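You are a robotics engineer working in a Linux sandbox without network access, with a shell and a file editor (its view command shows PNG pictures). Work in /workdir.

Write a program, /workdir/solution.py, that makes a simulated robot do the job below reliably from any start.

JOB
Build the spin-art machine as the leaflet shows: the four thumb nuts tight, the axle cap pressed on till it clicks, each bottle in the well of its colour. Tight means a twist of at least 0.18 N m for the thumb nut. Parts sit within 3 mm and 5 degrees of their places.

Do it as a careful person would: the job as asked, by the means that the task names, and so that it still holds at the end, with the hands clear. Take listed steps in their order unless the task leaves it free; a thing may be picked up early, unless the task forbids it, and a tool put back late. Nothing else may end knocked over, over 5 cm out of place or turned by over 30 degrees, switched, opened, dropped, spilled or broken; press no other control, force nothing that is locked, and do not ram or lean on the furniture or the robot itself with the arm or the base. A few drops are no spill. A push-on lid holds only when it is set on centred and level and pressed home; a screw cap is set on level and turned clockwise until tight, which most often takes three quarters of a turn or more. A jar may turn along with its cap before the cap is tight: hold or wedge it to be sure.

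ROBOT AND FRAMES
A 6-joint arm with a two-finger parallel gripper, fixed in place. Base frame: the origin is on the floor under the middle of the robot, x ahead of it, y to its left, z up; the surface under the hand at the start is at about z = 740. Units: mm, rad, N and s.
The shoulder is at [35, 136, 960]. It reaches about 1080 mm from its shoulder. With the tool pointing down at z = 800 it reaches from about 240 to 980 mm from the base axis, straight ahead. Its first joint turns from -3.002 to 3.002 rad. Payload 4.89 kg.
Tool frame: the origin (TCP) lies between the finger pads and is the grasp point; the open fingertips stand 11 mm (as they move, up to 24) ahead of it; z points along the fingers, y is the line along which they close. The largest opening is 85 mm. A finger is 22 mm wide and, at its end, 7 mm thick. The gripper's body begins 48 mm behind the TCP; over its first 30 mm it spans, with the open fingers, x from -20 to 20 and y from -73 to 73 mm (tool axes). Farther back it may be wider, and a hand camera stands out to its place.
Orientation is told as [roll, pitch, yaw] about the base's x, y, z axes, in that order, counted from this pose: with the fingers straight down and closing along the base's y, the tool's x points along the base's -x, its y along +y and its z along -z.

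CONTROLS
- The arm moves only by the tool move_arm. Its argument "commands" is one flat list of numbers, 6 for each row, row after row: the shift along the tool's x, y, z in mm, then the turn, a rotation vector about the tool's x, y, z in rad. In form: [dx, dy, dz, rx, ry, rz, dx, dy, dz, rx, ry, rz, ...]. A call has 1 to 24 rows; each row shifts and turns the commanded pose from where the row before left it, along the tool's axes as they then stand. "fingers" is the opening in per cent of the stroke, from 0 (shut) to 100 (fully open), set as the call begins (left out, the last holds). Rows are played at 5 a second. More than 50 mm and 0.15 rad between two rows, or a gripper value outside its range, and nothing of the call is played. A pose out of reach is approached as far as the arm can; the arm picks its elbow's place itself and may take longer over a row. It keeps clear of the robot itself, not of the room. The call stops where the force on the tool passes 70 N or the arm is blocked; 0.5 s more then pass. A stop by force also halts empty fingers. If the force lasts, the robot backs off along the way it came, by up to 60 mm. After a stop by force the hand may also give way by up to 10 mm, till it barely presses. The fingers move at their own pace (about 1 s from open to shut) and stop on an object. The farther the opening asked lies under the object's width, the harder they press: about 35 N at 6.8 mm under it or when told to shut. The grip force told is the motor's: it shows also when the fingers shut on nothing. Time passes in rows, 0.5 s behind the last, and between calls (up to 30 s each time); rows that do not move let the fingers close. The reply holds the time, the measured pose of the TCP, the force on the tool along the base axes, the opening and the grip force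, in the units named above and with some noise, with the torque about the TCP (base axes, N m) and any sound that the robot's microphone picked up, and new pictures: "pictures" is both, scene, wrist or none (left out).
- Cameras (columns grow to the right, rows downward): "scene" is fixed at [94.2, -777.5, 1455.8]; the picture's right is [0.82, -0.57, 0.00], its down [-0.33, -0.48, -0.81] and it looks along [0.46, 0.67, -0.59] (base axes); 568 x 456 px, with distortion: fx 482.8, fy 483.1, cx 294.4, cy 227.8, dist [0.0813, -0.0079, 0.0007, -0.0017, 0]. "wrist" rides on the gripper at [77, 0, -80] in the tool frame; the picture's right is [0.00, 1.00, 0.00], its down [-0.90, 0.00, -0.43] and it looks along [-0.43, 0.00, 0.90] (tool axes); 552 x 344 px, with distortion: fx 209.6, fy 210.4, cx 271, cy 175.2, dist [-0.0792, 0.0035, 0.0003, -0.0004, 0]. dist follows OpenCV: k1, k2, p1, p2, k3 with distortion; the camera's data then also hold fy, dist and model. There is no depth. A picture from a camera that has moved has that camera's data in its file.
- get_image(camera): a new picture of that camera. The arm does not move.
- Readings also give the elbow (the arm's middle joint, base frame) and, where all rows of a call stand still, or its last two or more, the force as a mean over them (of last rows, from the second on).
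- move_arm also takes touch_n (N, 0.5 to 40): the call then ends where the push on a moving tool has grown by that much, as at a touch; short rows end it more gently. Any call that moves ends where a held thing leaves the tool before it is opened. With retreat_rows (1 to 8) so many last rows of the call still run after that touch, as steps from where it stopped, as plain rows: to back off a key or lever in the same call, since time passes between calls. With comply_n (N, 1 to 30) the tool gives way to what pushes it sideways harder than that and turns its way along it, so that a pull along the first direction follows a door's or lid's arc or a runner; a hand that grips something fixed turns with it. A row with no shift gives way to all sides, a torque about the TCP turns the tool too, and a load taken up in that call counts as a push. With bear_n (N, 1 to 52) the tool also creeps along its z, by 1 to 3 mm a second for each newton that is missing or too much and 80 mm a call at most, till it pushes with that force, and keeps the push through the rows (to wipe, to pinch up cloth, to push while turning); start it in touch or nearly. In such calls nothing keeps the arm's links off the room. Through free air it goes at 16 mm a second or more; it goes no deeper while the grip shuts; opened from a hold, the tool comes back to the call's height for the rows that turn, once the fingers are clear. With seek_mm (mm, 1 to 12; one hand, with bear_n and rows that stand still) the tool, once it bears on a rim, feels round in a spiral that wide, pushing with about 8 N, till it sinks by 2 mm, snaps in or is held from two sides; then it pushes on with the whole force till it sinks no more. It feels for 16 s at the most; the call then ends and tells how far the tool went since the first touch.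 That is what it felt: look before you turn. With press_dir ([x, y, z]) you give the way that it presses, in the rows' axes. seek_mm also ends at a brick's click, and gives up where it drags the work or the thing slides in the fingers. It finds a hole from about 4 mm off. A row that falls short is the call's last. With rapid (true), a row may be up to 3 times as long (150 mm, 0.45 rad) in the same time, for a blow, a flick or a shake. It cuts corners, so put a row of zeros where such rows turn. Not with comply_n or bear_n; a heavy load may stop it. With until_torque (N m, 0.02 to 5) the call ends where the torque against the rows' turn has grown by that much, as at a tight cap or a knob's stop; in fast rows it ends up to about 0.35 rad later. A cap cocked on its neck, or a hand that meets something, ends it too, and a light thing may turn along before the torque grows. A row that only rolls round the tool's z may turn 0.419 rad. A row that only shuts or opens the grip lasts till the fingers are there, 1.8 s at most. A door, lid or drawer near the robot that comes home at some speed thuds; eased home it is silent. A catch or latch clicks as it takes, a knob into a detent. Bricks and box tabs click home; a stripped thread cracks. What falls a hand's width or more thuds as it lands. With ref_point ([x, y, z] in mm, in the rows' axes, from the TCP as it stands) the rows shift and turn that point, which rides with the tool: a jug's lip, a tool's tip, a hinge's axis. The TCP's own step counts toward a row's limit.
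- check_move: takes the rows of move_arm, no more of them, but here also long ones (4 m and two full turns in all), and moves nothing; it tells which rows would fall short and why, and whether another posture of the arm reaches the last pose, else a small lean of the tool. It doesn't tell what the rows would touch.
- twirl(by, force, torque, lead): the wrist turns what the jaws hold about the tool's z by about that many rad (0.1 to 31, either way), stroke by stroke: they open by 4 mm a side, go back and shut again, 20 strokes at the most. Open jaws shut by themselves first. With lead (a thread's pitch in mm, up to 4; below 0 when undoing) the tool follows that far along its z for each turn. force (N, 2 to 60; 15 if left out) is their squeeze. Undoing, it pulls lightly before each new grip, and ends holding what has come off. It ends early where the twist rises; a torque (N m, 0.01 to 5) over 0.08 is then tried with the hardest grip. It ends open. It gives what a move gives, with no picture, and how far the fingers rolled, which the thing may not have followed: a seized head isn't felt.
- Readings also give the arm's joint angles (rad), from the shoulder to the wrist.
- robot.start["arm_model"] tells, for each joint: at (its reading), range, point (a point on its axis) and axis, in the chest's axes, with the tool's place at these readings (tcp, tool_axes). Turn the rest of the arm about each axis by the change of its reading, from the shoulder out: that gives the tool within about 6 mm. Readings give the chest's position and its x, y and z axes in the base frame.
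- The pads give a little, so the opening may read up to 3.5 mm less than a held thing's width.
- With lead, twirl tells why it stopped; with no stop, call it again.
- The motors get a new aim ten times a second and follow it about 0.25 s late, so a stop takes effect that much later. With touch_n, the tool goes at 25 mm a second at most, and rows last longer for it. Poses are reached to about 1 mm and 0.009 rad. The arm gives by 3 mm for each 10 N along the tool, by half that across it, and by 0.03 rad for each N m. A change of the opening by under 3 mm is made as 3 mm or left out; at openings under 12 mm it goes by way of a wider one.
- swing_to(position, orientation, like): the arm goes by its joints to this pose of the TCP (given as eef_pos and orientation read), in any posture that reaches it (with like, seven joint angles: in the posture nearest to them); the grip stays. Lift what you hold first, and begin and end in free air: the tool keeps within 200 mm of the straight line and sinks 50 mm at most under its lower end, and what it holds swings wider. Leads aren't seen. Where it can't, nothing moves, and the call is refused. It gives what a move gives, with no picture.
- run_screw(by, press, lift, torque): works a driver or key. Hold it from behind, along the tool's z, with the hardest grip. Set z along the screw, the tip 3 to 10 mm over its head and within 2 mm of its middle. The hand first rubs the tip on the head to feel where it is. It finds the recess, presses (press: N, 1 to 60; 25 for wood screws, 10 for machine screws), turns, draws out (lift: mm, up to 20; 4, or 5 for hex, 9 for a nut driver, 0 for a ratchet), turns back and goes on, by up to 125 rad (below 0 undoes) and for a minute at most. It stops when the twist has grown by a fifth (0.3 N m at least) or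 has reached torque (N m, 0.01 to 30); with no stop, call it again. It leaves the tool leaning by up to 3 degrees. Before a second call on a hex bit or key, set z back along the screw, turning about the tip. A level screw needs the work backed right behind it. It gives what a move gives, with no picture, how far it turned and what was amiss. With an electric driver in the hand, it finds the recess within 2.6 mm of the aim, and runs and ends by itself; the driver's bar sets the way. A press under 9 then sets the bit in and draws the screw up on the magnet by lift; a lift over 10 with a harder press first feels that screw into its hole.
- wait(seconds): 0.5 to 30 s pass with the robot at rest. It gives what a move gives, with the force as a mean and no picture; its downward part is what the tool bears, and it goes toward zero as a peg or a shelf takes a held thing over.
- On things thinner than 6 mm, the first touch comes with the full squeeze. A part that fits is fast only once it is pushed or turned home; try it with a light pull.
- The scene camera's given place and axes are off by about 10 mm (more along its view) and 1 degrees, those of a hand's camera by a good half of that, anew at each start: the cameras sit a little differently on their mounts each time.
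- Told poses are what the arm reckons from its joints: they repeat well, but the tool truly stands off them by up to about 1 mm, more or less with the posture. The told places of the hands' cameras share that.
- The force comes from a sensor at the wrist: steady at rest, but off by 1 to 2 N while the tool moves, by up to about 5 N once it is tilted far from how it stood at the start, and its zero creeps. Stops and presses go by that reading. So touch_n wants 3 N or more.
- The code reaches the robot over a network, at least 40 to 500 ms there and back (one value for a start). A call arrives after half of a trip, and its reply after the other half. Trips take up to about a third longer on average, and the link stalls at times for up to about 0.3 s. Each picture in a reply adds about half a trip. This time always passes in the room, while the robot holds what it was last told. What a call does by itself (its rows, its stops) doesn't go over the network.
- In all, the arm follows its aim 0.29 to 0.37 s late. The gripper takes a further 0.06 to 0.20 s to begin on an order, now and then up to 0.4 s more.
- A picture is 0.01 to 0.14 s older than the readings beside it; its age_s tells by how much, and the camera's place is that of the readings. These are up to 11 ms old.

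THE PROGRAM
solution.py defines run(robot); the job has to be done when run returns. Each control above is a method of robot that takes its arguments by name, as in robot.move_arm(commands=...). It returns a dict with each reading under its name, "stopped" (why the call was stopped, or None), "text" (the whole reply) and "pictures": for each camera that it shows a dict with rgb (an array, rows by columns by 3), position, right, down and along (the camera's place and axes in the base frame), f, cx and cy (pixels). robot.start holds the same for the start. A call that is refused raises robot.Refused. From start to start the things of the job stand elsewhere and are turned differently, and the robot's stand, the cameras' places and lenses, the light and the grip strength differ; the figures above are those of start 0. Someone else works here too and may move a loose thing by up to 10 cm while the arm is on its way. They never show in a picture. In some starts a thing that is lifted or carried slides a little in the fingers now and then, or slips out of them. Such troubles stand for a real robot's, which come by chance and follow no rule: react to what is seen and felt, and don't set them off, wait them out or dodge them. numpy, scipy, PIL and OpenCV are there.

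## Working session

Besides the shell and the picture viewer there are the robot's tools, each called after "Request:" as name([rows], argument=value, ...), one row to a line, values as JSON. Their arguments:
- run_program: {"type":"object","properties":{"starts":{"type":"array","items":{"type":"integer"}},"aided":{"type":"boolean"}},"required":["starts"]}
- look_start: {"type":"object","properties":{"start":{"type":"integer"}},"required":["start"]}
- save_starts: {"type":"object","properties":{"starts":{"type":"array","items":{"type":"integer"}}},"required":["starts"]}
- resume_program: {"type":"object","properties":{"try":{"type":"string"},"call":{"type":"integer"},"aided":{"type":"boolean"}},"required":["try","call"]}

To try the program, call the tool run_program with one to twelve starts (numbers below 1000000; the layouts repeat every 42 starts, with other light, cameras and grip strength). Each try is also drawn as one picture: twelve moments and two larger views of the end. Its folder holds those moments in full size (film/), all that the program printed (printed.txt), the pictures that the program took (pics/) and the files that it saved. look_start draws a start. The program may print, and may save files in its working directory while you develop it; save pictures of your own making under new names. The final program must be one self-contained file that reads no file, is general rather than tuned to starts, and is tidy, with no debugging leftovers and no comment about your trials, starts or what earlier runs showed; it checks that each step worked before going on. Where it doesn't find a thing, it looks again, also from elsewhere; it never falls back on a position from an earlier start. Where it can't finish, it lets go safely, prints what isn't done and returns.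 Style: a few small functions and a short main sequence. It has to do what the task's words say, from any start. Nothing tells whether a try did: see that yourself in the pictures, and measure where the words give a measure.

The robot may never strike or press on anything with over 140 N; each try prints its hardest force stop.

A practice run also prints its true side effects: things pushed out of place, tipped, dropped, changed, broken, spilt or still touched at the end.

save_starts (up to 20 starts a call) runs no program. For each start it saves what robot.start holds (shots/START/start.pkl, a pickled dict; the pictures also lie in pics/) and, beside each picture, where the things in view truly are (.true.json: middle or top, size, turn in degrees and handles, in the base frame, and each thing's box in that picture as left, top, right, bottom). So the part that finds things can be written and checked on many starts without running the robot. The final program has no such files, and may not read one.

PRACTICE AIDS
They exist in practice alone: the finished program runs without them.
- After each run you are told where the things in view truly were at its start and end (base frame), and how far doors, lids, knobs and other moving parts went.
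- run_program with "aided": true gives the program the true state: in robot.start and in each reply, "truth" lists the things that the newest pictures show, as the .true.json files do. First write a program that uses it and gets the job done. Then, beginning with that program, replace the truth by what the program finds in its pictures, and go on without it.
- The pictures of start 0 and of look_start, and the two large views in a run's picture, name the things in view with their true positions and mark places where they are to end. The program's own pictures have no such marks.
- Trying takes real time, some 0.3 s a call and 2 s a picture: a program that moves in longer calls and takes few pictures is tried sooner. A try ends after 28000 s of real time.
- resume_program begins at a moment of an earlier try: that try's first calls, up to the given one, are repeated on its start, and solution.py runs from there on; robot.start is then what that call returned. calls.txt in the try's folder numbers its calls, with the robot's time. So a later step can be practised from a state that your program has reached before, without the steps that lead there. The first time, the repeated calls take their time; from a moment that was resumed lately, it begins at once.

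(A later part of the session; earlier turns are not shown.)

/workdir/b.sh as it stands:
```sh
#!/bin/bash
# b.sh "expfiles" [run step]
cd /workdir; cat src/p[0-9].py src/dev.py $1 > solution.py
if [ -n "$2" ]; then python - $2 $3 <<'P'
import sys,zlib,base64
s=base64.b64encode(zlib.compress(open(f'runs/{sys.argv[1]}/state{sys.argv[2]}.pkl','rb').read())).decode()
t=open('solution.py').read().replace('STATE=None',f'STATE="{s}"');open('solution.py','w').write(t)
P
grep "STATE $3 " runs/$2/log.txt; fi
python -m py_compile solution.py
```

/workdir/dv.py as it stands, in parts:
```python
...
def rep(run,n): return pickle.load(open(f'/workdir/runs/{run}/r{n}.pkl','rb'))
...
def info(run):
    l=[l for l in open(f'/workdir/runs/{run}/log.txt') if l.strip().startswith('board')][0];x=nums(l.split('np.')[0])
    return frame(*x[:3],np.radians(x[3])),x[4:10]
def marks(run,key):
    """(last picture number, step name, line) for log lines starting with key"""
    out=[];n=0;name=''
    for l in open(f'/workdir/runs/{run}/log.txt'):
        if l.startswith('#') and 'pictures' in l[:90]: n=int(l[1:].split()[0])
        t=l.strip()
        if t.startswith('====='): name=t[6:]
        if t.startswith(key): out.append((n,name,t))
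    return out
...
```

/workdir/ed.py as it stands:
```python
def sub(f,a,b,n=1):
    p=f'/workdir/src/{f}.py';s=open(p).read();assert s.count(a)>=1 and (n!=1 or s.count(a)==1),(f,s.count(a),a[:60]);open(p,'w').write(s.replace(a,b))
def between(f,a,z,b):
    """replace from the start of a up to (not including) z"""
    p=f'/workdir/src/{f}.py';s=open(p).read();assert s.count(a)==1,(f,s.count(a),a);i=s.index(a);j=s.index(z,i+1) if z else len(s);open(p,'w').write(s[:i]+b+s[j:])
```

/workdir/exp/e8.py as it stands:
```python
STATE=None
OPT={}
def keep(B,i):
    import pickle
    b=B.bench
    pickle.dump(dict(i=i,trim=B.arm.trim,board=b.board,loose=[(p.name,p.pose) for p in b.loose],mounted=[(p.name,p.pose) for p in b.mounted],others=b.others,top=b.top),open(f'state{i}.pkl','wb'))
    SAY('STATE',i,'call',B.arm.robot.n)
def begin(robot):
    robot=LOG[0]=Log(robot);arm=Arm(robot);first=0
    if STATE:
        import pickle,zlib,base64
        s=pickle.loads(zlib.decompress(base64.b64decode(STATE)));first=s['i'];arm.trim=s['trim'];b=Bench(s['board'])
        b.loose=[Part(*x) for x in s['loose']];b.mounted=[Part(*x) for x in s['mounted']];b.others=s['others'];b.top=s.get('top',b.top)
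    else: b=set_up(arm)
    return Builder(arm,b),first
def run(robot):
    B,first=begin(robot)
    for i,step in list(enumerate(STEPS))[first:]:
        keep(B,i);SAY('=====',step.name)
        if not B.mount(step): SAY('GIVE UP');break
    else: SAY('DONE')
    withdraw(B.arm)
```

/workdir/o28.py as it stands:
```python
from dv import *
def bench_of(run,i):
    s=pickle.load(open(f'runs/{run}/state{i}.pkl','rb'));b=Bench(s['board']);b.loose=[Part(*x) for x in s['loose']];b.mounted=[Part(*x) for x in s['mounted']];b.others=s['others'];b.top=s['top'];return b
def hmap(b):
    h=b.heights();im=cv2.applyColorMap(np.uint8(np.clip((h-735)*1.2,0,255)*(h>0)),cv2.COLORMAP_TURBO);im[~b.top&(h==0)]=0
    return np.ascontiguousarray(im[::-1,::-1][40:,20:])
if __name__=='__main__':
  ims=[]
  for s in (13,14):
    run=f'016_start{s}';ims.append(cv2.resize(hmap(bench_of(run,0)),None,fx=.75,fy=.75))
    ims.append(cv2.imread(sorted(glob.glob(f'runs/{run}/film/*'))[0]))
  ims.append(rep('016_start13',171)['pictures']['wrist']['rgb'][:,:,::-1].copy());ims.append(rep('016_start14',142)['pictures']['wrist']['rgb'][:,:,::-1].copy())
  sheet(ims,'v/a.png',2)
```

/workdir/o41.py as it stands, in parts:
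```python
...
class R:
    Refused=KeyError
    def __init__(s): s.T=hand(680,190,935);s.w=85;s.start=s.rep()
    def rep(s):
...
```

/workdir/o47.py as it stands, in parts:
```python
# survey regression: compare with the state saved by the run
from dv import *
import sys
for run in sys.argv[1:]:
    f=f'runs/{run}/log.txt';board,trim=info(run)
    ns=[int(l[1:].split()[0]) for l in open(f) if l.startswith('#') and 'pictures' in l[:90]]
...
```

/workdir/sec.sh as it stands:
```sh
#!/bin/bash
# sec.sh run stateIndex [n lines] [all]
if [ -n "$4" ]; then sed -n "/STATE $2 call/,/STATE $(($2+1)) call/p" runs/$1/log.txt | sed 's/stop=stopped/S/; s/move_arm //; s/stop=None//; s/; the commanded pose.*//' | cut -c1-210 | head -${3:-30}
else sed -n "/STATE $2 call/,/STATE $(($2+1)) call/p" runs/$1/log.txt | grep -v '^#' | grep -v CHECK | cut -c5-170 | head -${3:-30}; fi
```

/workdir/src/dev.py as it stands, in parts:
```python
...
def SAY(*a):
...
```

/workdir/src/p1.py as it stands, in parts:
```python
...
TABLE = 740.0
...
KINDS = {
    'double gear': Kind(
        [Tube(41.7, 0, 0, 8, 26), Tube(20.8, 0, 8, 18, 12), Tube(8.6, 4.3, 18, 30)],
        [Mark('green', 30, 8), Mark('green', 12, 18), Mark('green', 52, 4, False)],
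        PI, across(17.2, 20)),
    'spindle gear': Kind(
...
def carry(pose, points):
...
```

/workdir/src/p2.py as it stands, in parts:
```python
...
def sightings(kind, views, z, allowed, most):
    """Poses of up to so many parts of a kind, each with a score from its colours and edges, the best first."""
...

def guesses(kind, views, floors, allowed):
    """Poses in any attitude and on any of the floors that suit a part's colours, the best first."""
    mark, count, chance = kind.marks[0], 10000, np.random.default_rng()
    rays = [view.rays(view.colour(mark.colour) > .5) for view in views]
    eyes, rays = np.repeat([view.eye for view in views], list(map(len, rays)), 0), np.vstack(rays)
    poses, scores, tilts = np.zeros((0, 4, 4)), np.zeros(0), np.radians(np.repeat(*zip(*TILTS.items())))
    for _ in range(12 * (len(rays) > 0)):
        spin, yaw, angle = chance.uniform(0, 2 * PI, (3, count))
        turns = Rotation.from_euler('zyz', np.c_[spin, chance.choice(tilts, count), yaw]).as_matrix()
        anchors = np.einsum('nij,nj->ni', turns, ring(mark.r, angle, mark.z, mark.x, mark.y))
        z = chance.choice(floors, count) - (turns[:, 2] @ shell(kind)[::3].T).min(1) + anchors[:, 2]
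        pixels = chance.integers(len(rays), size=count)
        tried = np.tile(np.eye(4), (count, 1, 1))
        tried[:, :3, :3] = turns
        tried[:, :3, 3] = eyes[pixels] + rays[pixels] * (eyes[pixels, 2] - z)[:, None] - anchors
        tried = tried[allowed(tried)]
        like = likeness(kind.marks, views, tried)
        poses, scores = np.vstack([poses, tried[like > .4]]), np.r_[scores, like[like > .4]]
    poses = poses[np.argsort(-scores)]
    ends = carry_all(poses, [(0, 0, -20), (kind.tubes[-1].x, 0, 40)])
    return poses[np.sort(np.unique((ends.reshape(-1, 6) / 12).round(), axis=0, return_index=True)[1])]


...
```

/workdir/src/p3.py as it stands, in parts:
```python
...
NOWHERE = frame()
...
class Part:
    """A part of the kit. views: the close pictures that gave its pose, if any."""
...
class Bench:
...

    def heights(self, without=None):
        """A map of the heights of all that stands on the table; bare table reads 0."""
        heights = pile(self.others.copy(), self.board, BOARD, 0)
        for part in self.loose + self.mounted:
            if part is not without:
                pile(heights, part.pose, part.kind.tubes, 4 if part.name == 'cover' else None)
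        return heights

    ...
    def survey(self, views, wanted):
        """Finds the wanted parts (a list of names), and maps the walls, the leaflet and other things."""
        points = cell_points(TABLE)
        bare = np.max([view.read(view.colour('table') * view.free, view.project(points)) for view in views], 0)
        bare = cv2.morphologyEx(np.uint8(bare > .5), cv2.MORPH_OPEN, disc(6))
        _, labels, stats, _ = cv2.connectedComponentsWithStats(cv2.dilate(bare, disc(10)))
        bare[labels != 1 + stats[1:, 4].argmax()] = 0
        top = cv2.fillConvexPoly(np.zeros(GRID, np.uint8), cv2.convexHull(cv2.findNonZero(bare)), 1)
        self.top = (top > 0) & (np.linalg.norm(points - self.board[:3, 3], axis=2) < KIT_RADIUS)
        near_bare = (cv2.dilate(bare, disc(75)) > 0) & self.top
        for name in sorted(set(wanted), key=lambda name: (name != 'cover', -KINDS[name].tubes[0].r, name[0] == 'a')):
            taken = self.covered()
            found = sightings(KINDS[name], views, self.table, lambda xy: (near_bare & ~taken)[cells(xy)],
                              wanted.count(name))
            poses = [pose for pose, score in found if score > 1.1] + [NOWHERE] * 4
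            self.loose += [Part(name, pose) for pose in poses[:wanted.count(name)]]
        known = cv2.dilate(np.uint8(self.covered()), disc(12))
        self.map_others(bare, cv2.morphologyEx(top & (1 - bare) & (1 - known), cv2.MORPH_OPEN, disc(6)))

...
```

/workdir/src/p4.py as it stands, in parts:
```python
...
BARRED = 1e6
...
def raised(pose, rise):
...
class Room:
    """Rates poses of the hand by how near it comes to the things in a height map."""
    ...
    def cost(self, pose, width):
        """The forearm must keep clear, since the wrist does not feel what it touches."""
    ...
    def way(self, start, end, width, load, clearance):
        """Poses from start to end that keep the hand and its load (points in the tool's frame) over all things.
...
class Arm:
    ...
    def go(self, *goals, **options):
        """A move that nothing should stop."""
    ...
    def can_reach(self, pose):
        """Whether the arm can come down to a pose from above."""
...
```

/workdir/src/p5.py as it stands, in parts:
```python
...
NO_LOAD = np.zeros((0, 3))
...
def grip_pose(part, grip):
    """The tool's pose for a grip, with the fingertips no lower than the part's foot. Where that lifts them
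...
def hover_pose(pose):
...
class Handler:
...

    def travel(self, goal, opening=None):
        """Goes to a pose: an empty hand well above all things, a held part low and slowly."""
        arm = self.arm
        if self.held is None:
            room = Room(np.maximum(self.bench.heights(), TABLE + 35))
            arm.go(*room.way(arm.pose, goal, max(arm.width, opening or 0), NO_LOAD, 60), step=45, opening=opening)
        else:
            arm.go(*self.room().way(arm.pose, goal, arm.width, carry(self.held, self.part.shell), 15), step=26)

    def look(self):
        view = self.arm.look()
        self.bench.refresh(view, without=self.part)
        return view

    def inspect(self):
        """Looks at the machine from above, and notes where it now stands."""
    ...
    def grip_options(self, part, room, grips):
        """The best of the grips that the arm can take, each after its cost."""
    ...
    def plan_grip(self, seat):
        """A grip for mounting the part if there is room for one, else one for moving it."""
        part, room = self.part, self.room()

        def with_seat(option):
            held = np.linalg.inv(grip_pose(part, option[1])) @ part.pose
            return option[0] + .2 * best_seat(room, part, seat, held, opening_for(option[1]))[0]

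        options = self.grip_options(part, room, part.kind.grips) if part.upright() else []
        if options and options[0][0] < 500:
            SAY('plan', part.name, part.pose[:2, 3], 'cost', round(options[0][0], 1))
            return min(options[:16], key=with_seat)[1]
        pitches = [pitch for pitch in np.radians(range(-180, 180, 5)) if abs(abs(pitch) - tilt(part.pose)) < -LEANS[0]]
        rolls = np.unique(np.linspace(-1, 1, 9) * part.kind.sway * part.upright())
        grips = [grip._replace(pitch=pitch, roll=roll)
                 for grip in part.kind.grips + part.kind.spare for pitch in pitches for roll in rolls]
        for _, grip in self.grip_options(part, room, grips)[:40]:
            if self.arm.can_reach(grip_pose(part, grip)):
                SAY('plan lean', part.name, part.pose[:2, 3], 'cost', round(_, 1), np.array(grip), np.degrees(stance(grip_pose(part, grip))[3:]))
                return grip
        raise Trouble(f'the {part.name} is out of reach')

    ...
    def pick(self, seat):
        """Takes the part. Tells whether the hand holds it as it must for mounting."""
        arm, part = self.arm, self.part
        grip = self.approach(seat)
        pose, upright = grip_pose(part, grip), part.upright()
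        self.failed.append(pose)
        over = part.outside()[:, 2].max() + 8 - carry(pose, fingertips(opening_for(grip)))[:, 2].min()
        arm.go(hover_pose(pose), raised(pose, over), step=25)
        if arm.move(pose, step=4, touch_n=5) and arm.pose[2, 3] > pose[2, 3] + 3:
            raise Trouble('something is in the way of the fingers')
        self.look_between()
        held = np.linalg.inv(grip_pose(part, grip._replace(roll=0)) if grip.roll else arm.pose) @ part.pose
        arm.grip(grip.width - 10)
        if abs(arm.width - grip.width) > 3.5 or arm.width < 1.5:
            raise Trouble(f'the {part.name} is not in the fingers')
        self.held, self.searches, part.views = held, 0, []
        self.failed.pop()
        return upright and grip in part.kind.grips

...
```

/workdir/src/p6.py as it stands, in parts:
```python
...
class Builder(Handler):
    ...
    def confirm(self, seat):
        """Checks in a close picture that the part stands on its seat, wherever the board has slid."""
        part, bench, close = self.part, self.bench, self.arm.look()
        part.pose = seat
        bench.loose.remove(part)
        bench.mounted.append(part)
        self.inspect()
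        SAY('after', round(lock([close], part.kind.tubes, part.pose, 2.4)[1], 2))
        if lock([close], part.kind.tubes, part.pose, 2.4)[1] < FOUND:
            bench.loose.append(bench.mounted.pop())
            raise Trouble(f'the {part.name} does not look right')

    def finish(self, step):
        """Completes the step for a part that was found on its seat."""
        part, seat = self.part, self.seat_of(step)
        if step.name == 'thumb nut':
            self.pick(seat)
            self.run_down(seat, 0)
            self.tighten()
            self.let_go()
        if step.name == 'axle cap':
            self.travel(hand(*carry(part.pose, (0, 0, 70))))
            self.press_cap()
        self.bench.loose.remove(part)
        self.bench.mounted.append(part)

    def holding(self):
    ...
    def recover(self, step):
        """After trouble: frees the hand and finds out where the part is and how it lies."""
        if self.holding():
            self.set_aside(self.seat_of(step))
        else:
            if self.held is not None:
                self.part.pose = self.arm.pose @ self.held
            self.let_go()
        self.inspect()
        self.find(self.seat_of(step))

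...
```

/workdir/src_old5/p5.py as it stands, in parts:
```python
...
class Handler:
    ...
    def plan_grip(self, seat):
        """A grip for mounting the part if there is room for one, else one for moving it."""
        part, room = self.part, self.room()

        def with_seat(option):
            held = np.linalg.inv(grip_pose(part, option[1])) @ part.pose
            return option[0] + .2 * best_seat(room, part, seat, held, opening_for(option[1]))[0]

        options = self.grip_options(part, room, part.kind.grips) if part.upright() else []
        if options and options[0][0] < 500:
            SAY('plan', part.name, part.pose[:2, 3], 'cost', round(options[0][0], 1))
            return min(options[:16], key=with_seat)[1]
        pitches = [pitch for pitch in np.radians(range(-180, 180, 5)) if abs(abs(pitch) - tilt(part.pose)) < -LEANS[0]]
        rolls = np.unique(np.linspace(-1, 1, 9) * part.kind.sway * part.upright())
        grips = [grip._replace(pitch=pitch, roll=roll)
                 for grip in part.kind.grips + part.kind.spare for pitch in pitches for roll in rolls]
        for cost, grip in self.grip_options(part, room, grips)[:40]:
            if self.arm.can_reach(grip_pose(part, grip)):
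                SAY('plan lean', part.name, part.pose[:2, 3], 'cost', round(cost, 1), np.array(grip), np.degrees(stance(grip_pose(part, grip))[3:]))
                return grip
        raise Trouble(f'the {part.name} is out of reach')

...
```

```bash
cd /workdir; cat > e.py <<'E'
from ed import *
sub('p2','''def guesses(kind''','''def is_cap(views, pose, score):
    """Whether what passes for a spacer with this score is rather the axle cap, which is as black and as wide."""
    caps = sightings(KINDS['axle cap'], views, pose[2, 3], lambda xy: np.hypot(*(xy - pose[:2, 3]).T) < 25, 1)
    return any(other > score + .34 for _, other in caps)


def guesses(kind''')
sub('p3','''            poses = [pose for pose, score in found if score > 1.1] + [NOWHERE] * 4
            self.loose += [Part(name, pose) for pose in poses[:wanted.count(name)]]
''','''            poses = [pose for pose, score in found
                     if score > 1.1 and not (name == 'spacer' and is_cap(views, pose, score))]
            self.loose += [Part(name, pose) for pose in (poses + [NOWHERE] * 4)[:wanted.count(name)]]
''')
sub('p3','''    def heights(self, without=None):''','''    def count(self, part, among):
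        """Counts a part among the loose or among the mounted ones."""
        (self.loose if part in self.loose else self.mounted).remove(part)
        among.append(part)

    def heights(self, without=None):''')
between('p5','    def travel(','    def look(','''    def follow(self, way, **options):
        """Moves through poses; where they graze something, slowly and ready to stop at a touch."""
        room, width = self.room(), max(self.arm.width, options.get('opening') or 0)
        if any(room.cost(pose, width) % BARRED > 300 for pose in way):
            options['touch_n'] = 12
            SAY('GRAZE', [round(room.cost(pose, width) % BARRED) for pose in way[::10]])
        self.arm.go(*way, **options)

    def travel(self, goal, opening=None):
        """Goes to a pose: an empty hand well above all things, a held part low and slowly."""
        arm = self.arm
        if self.held is None:
            room = Room(np.maximum(self.bench.heights(), TABLE + 35))
            self.follow(room.way(arm.pose, goal, max(arm.width, opening or 0), NO_LOAD, 60), step=45, opening=opening)
        else:
            self.follow(self.room().way(arm.pose, goal, arm.width, carry(self.held, self.part.shell), 15), step=26)

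''')
sub('p5','''        arm.go(hover_pose(pose), raised(pose, over), step=25)''','''        self.follow([hover_pose(pose), raised(pose, over)], step=25)''')
sub('p5','''        """A grip for mounting the part if there is room for one, else one for moving it."""''','''        """A grip for mounting the part if there is room for one, else one for moving it.
        A very tight one is tried only when searches have confirmed where the part is."""''')
sub('p5','''        for _, grip in self.grip_options(part, room, grips)[:40]:
            if self.arm.can_reach(grip_pose(part, grip)):''','''        for cost, grip in self.grip_options(part, room, grips)[:40]:
            if cost < 4000 * (1 + self.searches) and self.arm.can_reach(grip_pose(part, grip)):''')
sub('p5',"""'cost', round(_, 1), np.array(grip)""","""'cost', round(cost, 1), np.array(grip)""")
sub('p6','''        bench.loose.remove(part)
        bench.mounted.append(part)
        self.inspect()''','''        bench.count(part, bench.mounted)
        self.inspect()''')
sub('p6','''            bench.loose.append(bench.mounted.pop())
''','')
sub('p6','''        self.bench.loose.remove(part)
        self.bench.mounted.append(part)
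''','''        self.bench.count(part, self.bench.mounted)
''')
sub('p6','''how it lies."""
''','''how it lies."""
        self.bench.count(self.part, self.bench.loose)
''')
E
python e.py; python o47.py 031_start90 029_start56 028_start31 016_start13; for x in "86 1" "104 6" "99 17"; do echo "--- $x"; ./sec.sh 031_start${x% *} ${x#* } 60 | grep -v -e '^track' -e '^hidden' -e ^ranked -e '^seat' | cut -c1-135; done
```

```text
031_start90 10.3 [('spacer', array([922.14, 490.62])), ('axle cap', array([399.12, -97.79]))]
029_start56 9.9 []
028_start31 10.4 []
016_start13 10.2 []
--- 86 1
STATE 1 call 47
===== spindle gear
plan spindle gear [ 599.06 -286.55] cost 0.0
sight spindle gear [ 599.63 -287.41] -7.0 1.36 0.47  1
close tool [ 1.03  1.28 49.17] 0.53
in hand [ 1.01  0.63 49.33] change [-0.02 -0.64  0.16] [-0.2   0.02  0.3 ] 0.06
TROUBLE the spindle gear has shifted in the fingers [757.  247.6 863.6] 
aside [598.   288.   740.52] pitch 0 [-53.5  -0.    0. ] tilt 0
down at -10.7
sight cover [778.28 469.75] -0.3 1.49 0.83  1
EXAMINE [598.   288.   780.52] 120 [597.63 287.73 741.12] tilt 0.0 foot 741.1 0.35
EXAMINE [597.63 287.73 772.06] 75 [597.57 287.88 741.55] tilt 0.0 foot 741.6 0.43
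plan spindle gear [597.57 287.88] cost 0.0
close tool [ 0.04 -0.37 50.3 ] 0.42
in hand [-0.28 -0.24 49.87] change [-0.33  0.13 -0.42] [ 0.22 -0.35 -0.19] 0.33
RESULT spindle gear gap 1.5 [-0.29  0.48]
sight cover [778.25 470.24] -0.1 1.43 0.82  1
after 0.38
STATE 2 call 92
--- 104 6
STATE 6 call 217
===== spacer
plan lean spacer [990.95 449.95] cost 193.5 [17.6  12.    4.36  0.    0.   -0.26  0.6 ] [-110.    -15.     34.38]
sight spacer [990.11 450.19] -8.0 1.75 0.73  1
close tool [ -7.42 -13.12  35.61] 0.66
aside [838.   336.   739.62] pitch -15 [-114.71  -15.      0.  ] tilt 0
down at 3.9
plan spacer [838. 336.] cost 0.0
sight spacer [837.99 336.24] -11.3 1.92 0.9  0
close tool [-0.3   0.07 37.02] 0.75
in hand [-0.53  0.22 36.98] change [-0.23  0.14 -0.04] [-0.05 -0.24  0.  ] 0.81
RESULT spacer gap 46.5 [ 0.56 -0.24]
SEEK gap 0.2 [ 0.34 -0.52] it sank and bears agai
after 0.64
STATE 7 call 247
--- 99 17
STATE 17 call 514
===== purple bottle
plan lean purple bottle [1034.8   353.98] cost 10.1 [27.   24.    2.97  0.    0.   -0.79  0.  ] [170. -45.   0.]
TROUBLE the purple bottle is not where it was [1022.3  356.7  859.4]  snap
EXAMINE [1034.8   353.98  779.62] 120 [1034.67  354.67  740.14] tilt 0.0 foot 740.1 0.65
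EXAMINE [1034.67  354.67  784.18] 75 [1034.93  354.73  740.22] tilt 0.0 foot 740.2 0.63
plan lean purple bottle [1034.93  354.73] cost 19.0 [27.   24.    3.84  0.    0.   -0.7  -0.06] [165.77 -40.    -3.58]
close tool [-24.64   1.58  44.4 ] 0.63
aside [838.   336.   739.62] pitch -40 [163.43 -40.     0.  ] tilt 0
down at 1.3
plan purple bottle [838. 336.] cost 0.0
sight purple bottle [837.7  336.15] -0.0 1.44 0.66  0
close tool [-0.26 -0.03 46.58] 0.55
TROUBLE stopped in row 5: the held thing left the tool; the commanded pose is  [743.6 302.9 808.7] 
EXAMINE [743.86 302.94 779.62] 120 [825.71 330.76 740.1 ] tilt 0.0 foot 740.1 0.64
EXAMINE [825.71 330.76 784.14] 75 [825.64 330.5  740.05] tilt 0.0 foot 740.1 0.7
plan purple bottle [825.64 330.5 ] cost 0.0
close tool [ 0.68 -0.11 47.14] 0.55
in hand [ 0.43  1.22 45.83] change [-0.24  1.33 -1.31] [ 0.15 -0.21 -0.  ] 0.42
RESULT purple bottle gap 15.8 [-0.57 -0.5 ]
SEEK gap 1.8 [-1.26 -0.76] it sank and bears agai
after 0.55
STATE 18 call 589
```

```bash
cd /workdir; grep -v '^#' runs/031_start104/log.txt | grep -v -e CHECK -e ranked -e '^ *track' -e hidden | grep -B3 -A9 'TROUBLE some' | cut -c5-140; cat > o58.py <<'E'
from dv import *
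run='031_start86';b,trim=info(run);ims=[]
for n,name,t in marks(run,'in hand'):
    if name=='spindle gear': ims.append(cv2.resize(rep(run,n)['pictures']['wrist']['rgb'][100:300,170:370,::-1],None,fx=2.2,fy=2.2,interpolation=cv2.INTER_CUBIC))
cv2.imwrite('v/a.png',np.hstack(ims))
E
python o58.py; cat > o59.py <<'E'
from dv import *
from collections import defaultdict
D=defaultdict(list)
for run in [r[5:] for k in ('017','028','029','031') for r in glob.glob(f'runs/{k}_start*')]:
    for key in('in hand','close','after'):
        for n,name,t in marks(run,key): D[key,name].append(float(t.split()[-1]))
for name in KINDS: print(f'{name:14}',*[f'{k}: {np.sort(D[k,name])[:4]} {np.median(D[k,name]):.2f} ' for k in('close','in hand','after')])
E
python o59.py
```

```text
EXAMINE [780.46 159.78 779.62] 120 [845.18 182.88 748.68] tilt 90.0 foot 739.9 0.67
EXAMINE [855.73 181.3  748.68] 75 [876.91 177.5  749.6 ] tilt 90.0 foot 740.8 0.65
plan lean spacer [876.91 177.5 ] cost 14.3 [17.6  12.    0.    0.    0.    0.79  0.  ] [165.16 -44.75  -7.6 ]
TROUBLE something is in the way of the fingers [843.7 181.2 792.5] 
EXAMINE [866.39 179.26 779.62] 120 [877.2  177.7  748.84] tilt 90.0 foot 740.0 0.62
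EXAMINE [866.66 179.37 748.84] 75 [845.45 182.99 749.54] tilt 90.0 foot 740.8 0.67
plan lean spacer [845.45 182.99] cost 417.9 [17.6  12.    1.22  0.    0.    1.57  0.  ] [-9.68 -0.   -3.48]
close tool [18.26  0.39 17.59] 0.58
aside [ 637.91 -137.04  748.42] pitch 90 [-40.65  -0.05  -0.  ] tilt 90
down at 1.3
EXAMINE [ 646.   -144.    779.62] 120 [ 639.57 -136.09  748.96] tilt 90.0 foot 740.2 0.65
EXAMINE [ 647.65 -143.05  748.96] 75 [ 663.5  -157.67  749.18] tilt 90.0 foot 740.4 0.67
plan lean spacer [ 663.5  -157.67] cost 10.6 [17.6 12.   0.   0.   0.   0.7  0. ] [143.51 -49.82   6.43]
double gear    close: [0.34 0.35 0.37 0.38] 0.48  in hand: [0.06 0.38 0.38 0.4 ] 0.49  after: [0.26 0.28 0.33 0.34] 0.44 
spindle gear   close: [0.05 0.42 0.42 0.43] 0.49  in hand: [0.06 0.21 0.3  0.31] 0.40  after: [0.33 0.34 0.35 0.35] 0.42 
crank gear     close: [0.52 0.52 0.56 0.56] 0.60  in hand: [0.14 0.29 0.41 0.42] 0.55  after: [0.3  0.39 0.41 0.41] 0.51 
spacer         close: [0.01 0.05 0.06 0.07] 0.70  in hand: [0.3  0.64 0.65 0.65] 0.82  after: [0.47 0.48 0.49 0.51] 0.61 
cover          close: [0.67 0.71 0.71 0.72] 0.77  in hand: [0.5  0.57 0.57 0.58] 0.69  after: [0.56 0.58 0.58 0.58] 0.63 
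thumb nut      close: [0.06 0.07 0.08 0.51] 0.83  in hand: [0.58 0.6  0.61 0.62] 0.78  after: [0.55 0.56 0.56 0.57] 0.71 
splash guard   close: [0.63 0.66 0.67 0.68] 0.84  in hand: [0.46 0.52 0.56 0.68] 0.85  after: [0.78 0.79 0.81 0.82] 0.87 
turntable      close: [0.7  0.71 0.73 0.74] 0.81  in hand: [0.67 0.68 0.7  0.76] 0.83  after: [0.69 0.72 0.73 0.74] 0.79 
canvas         close: [0.61 0.65 0.65 0.68] 0.88  in hand: [0.22 0.44 0.47 0.48] 0.61  after: [0.74 0.76 0.78 0.8 ] 0.85 
crank          close: [0.22 0.33 0.54 0.59] 0.74  in hand: [0.54 0.54 0.54 0.55] 0.62  after: [0.47 0.5  0.5  0.51] 0.59 
axle cap       close: [0.03 0.35 0.37 0.4 ] 0.59  in hand: [0.32 0.34 0.35 0.35] 0.51  after: [0.65 0.67 0.7  0.7 ] 0.76 
purple bottle  close: [0.3  0.38 0.45 0.45] 0.56  in hand: [0.3  0.32 0.34 0.35] 0.43  after: [0.44 0.49 0.49 0.49] 0.55 
orange bottle  close: [0.44 0.47 0.49 0.51] 0.60  in hand: [0.05 0.36 0.38 0.4 ] 0.47  after: [0.45 0.47 0.48 0.48] 0.54 
```

View /workdir/v/a.png

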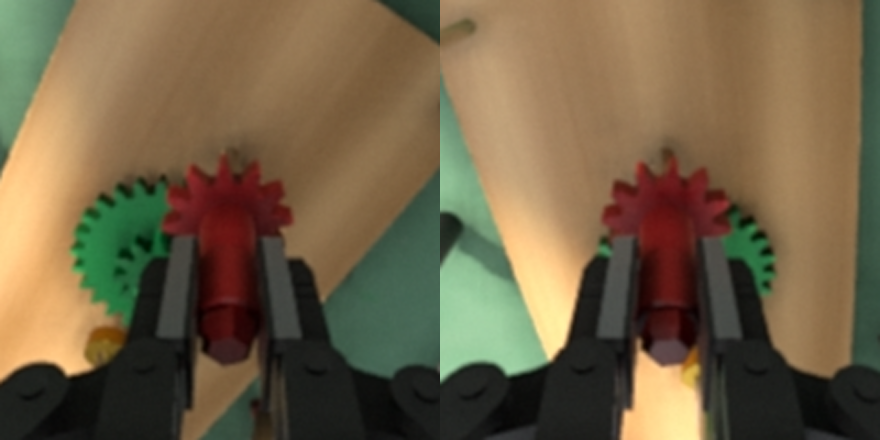

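```bash
cd /workdir; ./b.sh "exp/e8.py"; cat src/p?.py | grep -v '^\s*SAY(' | awk 'length>120{print NR": "$0}'; sed -i 's/def __init__(s): s.T=hand/def __init__(s): s.T=hand/' o41.py; python o41.py 2>&1 | cut -c1-160 | tail -22
```

```text
(np.float64(0.5585155314085966), 805, [848.38, 426.96, 891.0, -1.77, -0.0, 0.0])
    plan lean spacer [904.38 620.65] cost 1364.6 [17.6  12.    4.36  0.    0.   -0.52  0.6 ] [-110.    -30.     34.38]
    GRAZE [0, 0, 0, 0, 0, 0, 1273]
to hover (np.float64(42.56031850263057), 798, [893.48, 617.49, 858.0, -1.92, -0.52, 0.6]) 802.7952112208208
    aside [742.   480.   739.62] pitch -30 [186.98 -30.     0.  ] tilt 0
    down at -20.0
aside (np.float64(32.68300766700538), 799, [893.48, 617.49, 802.23, -1.92, -0.52, 0.6]) 809.3923903533957 [742.   480.   739.62]
    plan spacer [742. 480.] cost 0.0
   look [767.98 566.58 831.    -1.59  -0.     0.  ] 805
   look [771.5  561.74 831.    -0.09  -0.    -0.  ] 805
   look [783.24 534.57 881.     1.41  -0.     0.  ] 806
(np.float64(0.6592622577113321), 805, [767.98, 566.58, 831.0, -1.59, -0.0, 0.0])
    plan lean crank [887.49  94.35] cost 0.0 [16.   20.    1.57 35.7   0.    0.    0.  ] [-4.48 -0.    0.  ]
to hover (np.float64(0.006990621640578943), 589, [705.55, 173.06, 915.1, -0.01, -0.0, 0.0]) 729.4237000329314
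    aside [875.27   9.42 740.02] pitch 0 [48.73 -0.    0.  ] tilt 0
    down at -20.0
aside (np.float64(32.0370656227051), 733, [902.1, -14.13, 764.28, 0.85, -0.0, 0.0]) 735.9910547515129 [875.27   9.42 740.02]
    plan crank [875.27   9.42] cost 0.6
   look [900.65 114.94 831.    -2.15  -0.     0.  ] 746
   look [862.03  95.21 831.    -0.05  -0.     0.  ] 706
   look [898.56  71.83 831.     2.05  -0.     0.  ] 740
(np.float64(0.212592100738547), 748, [898.56, 71.83, 875.14, 2.05, -0.0, 0.0])
```

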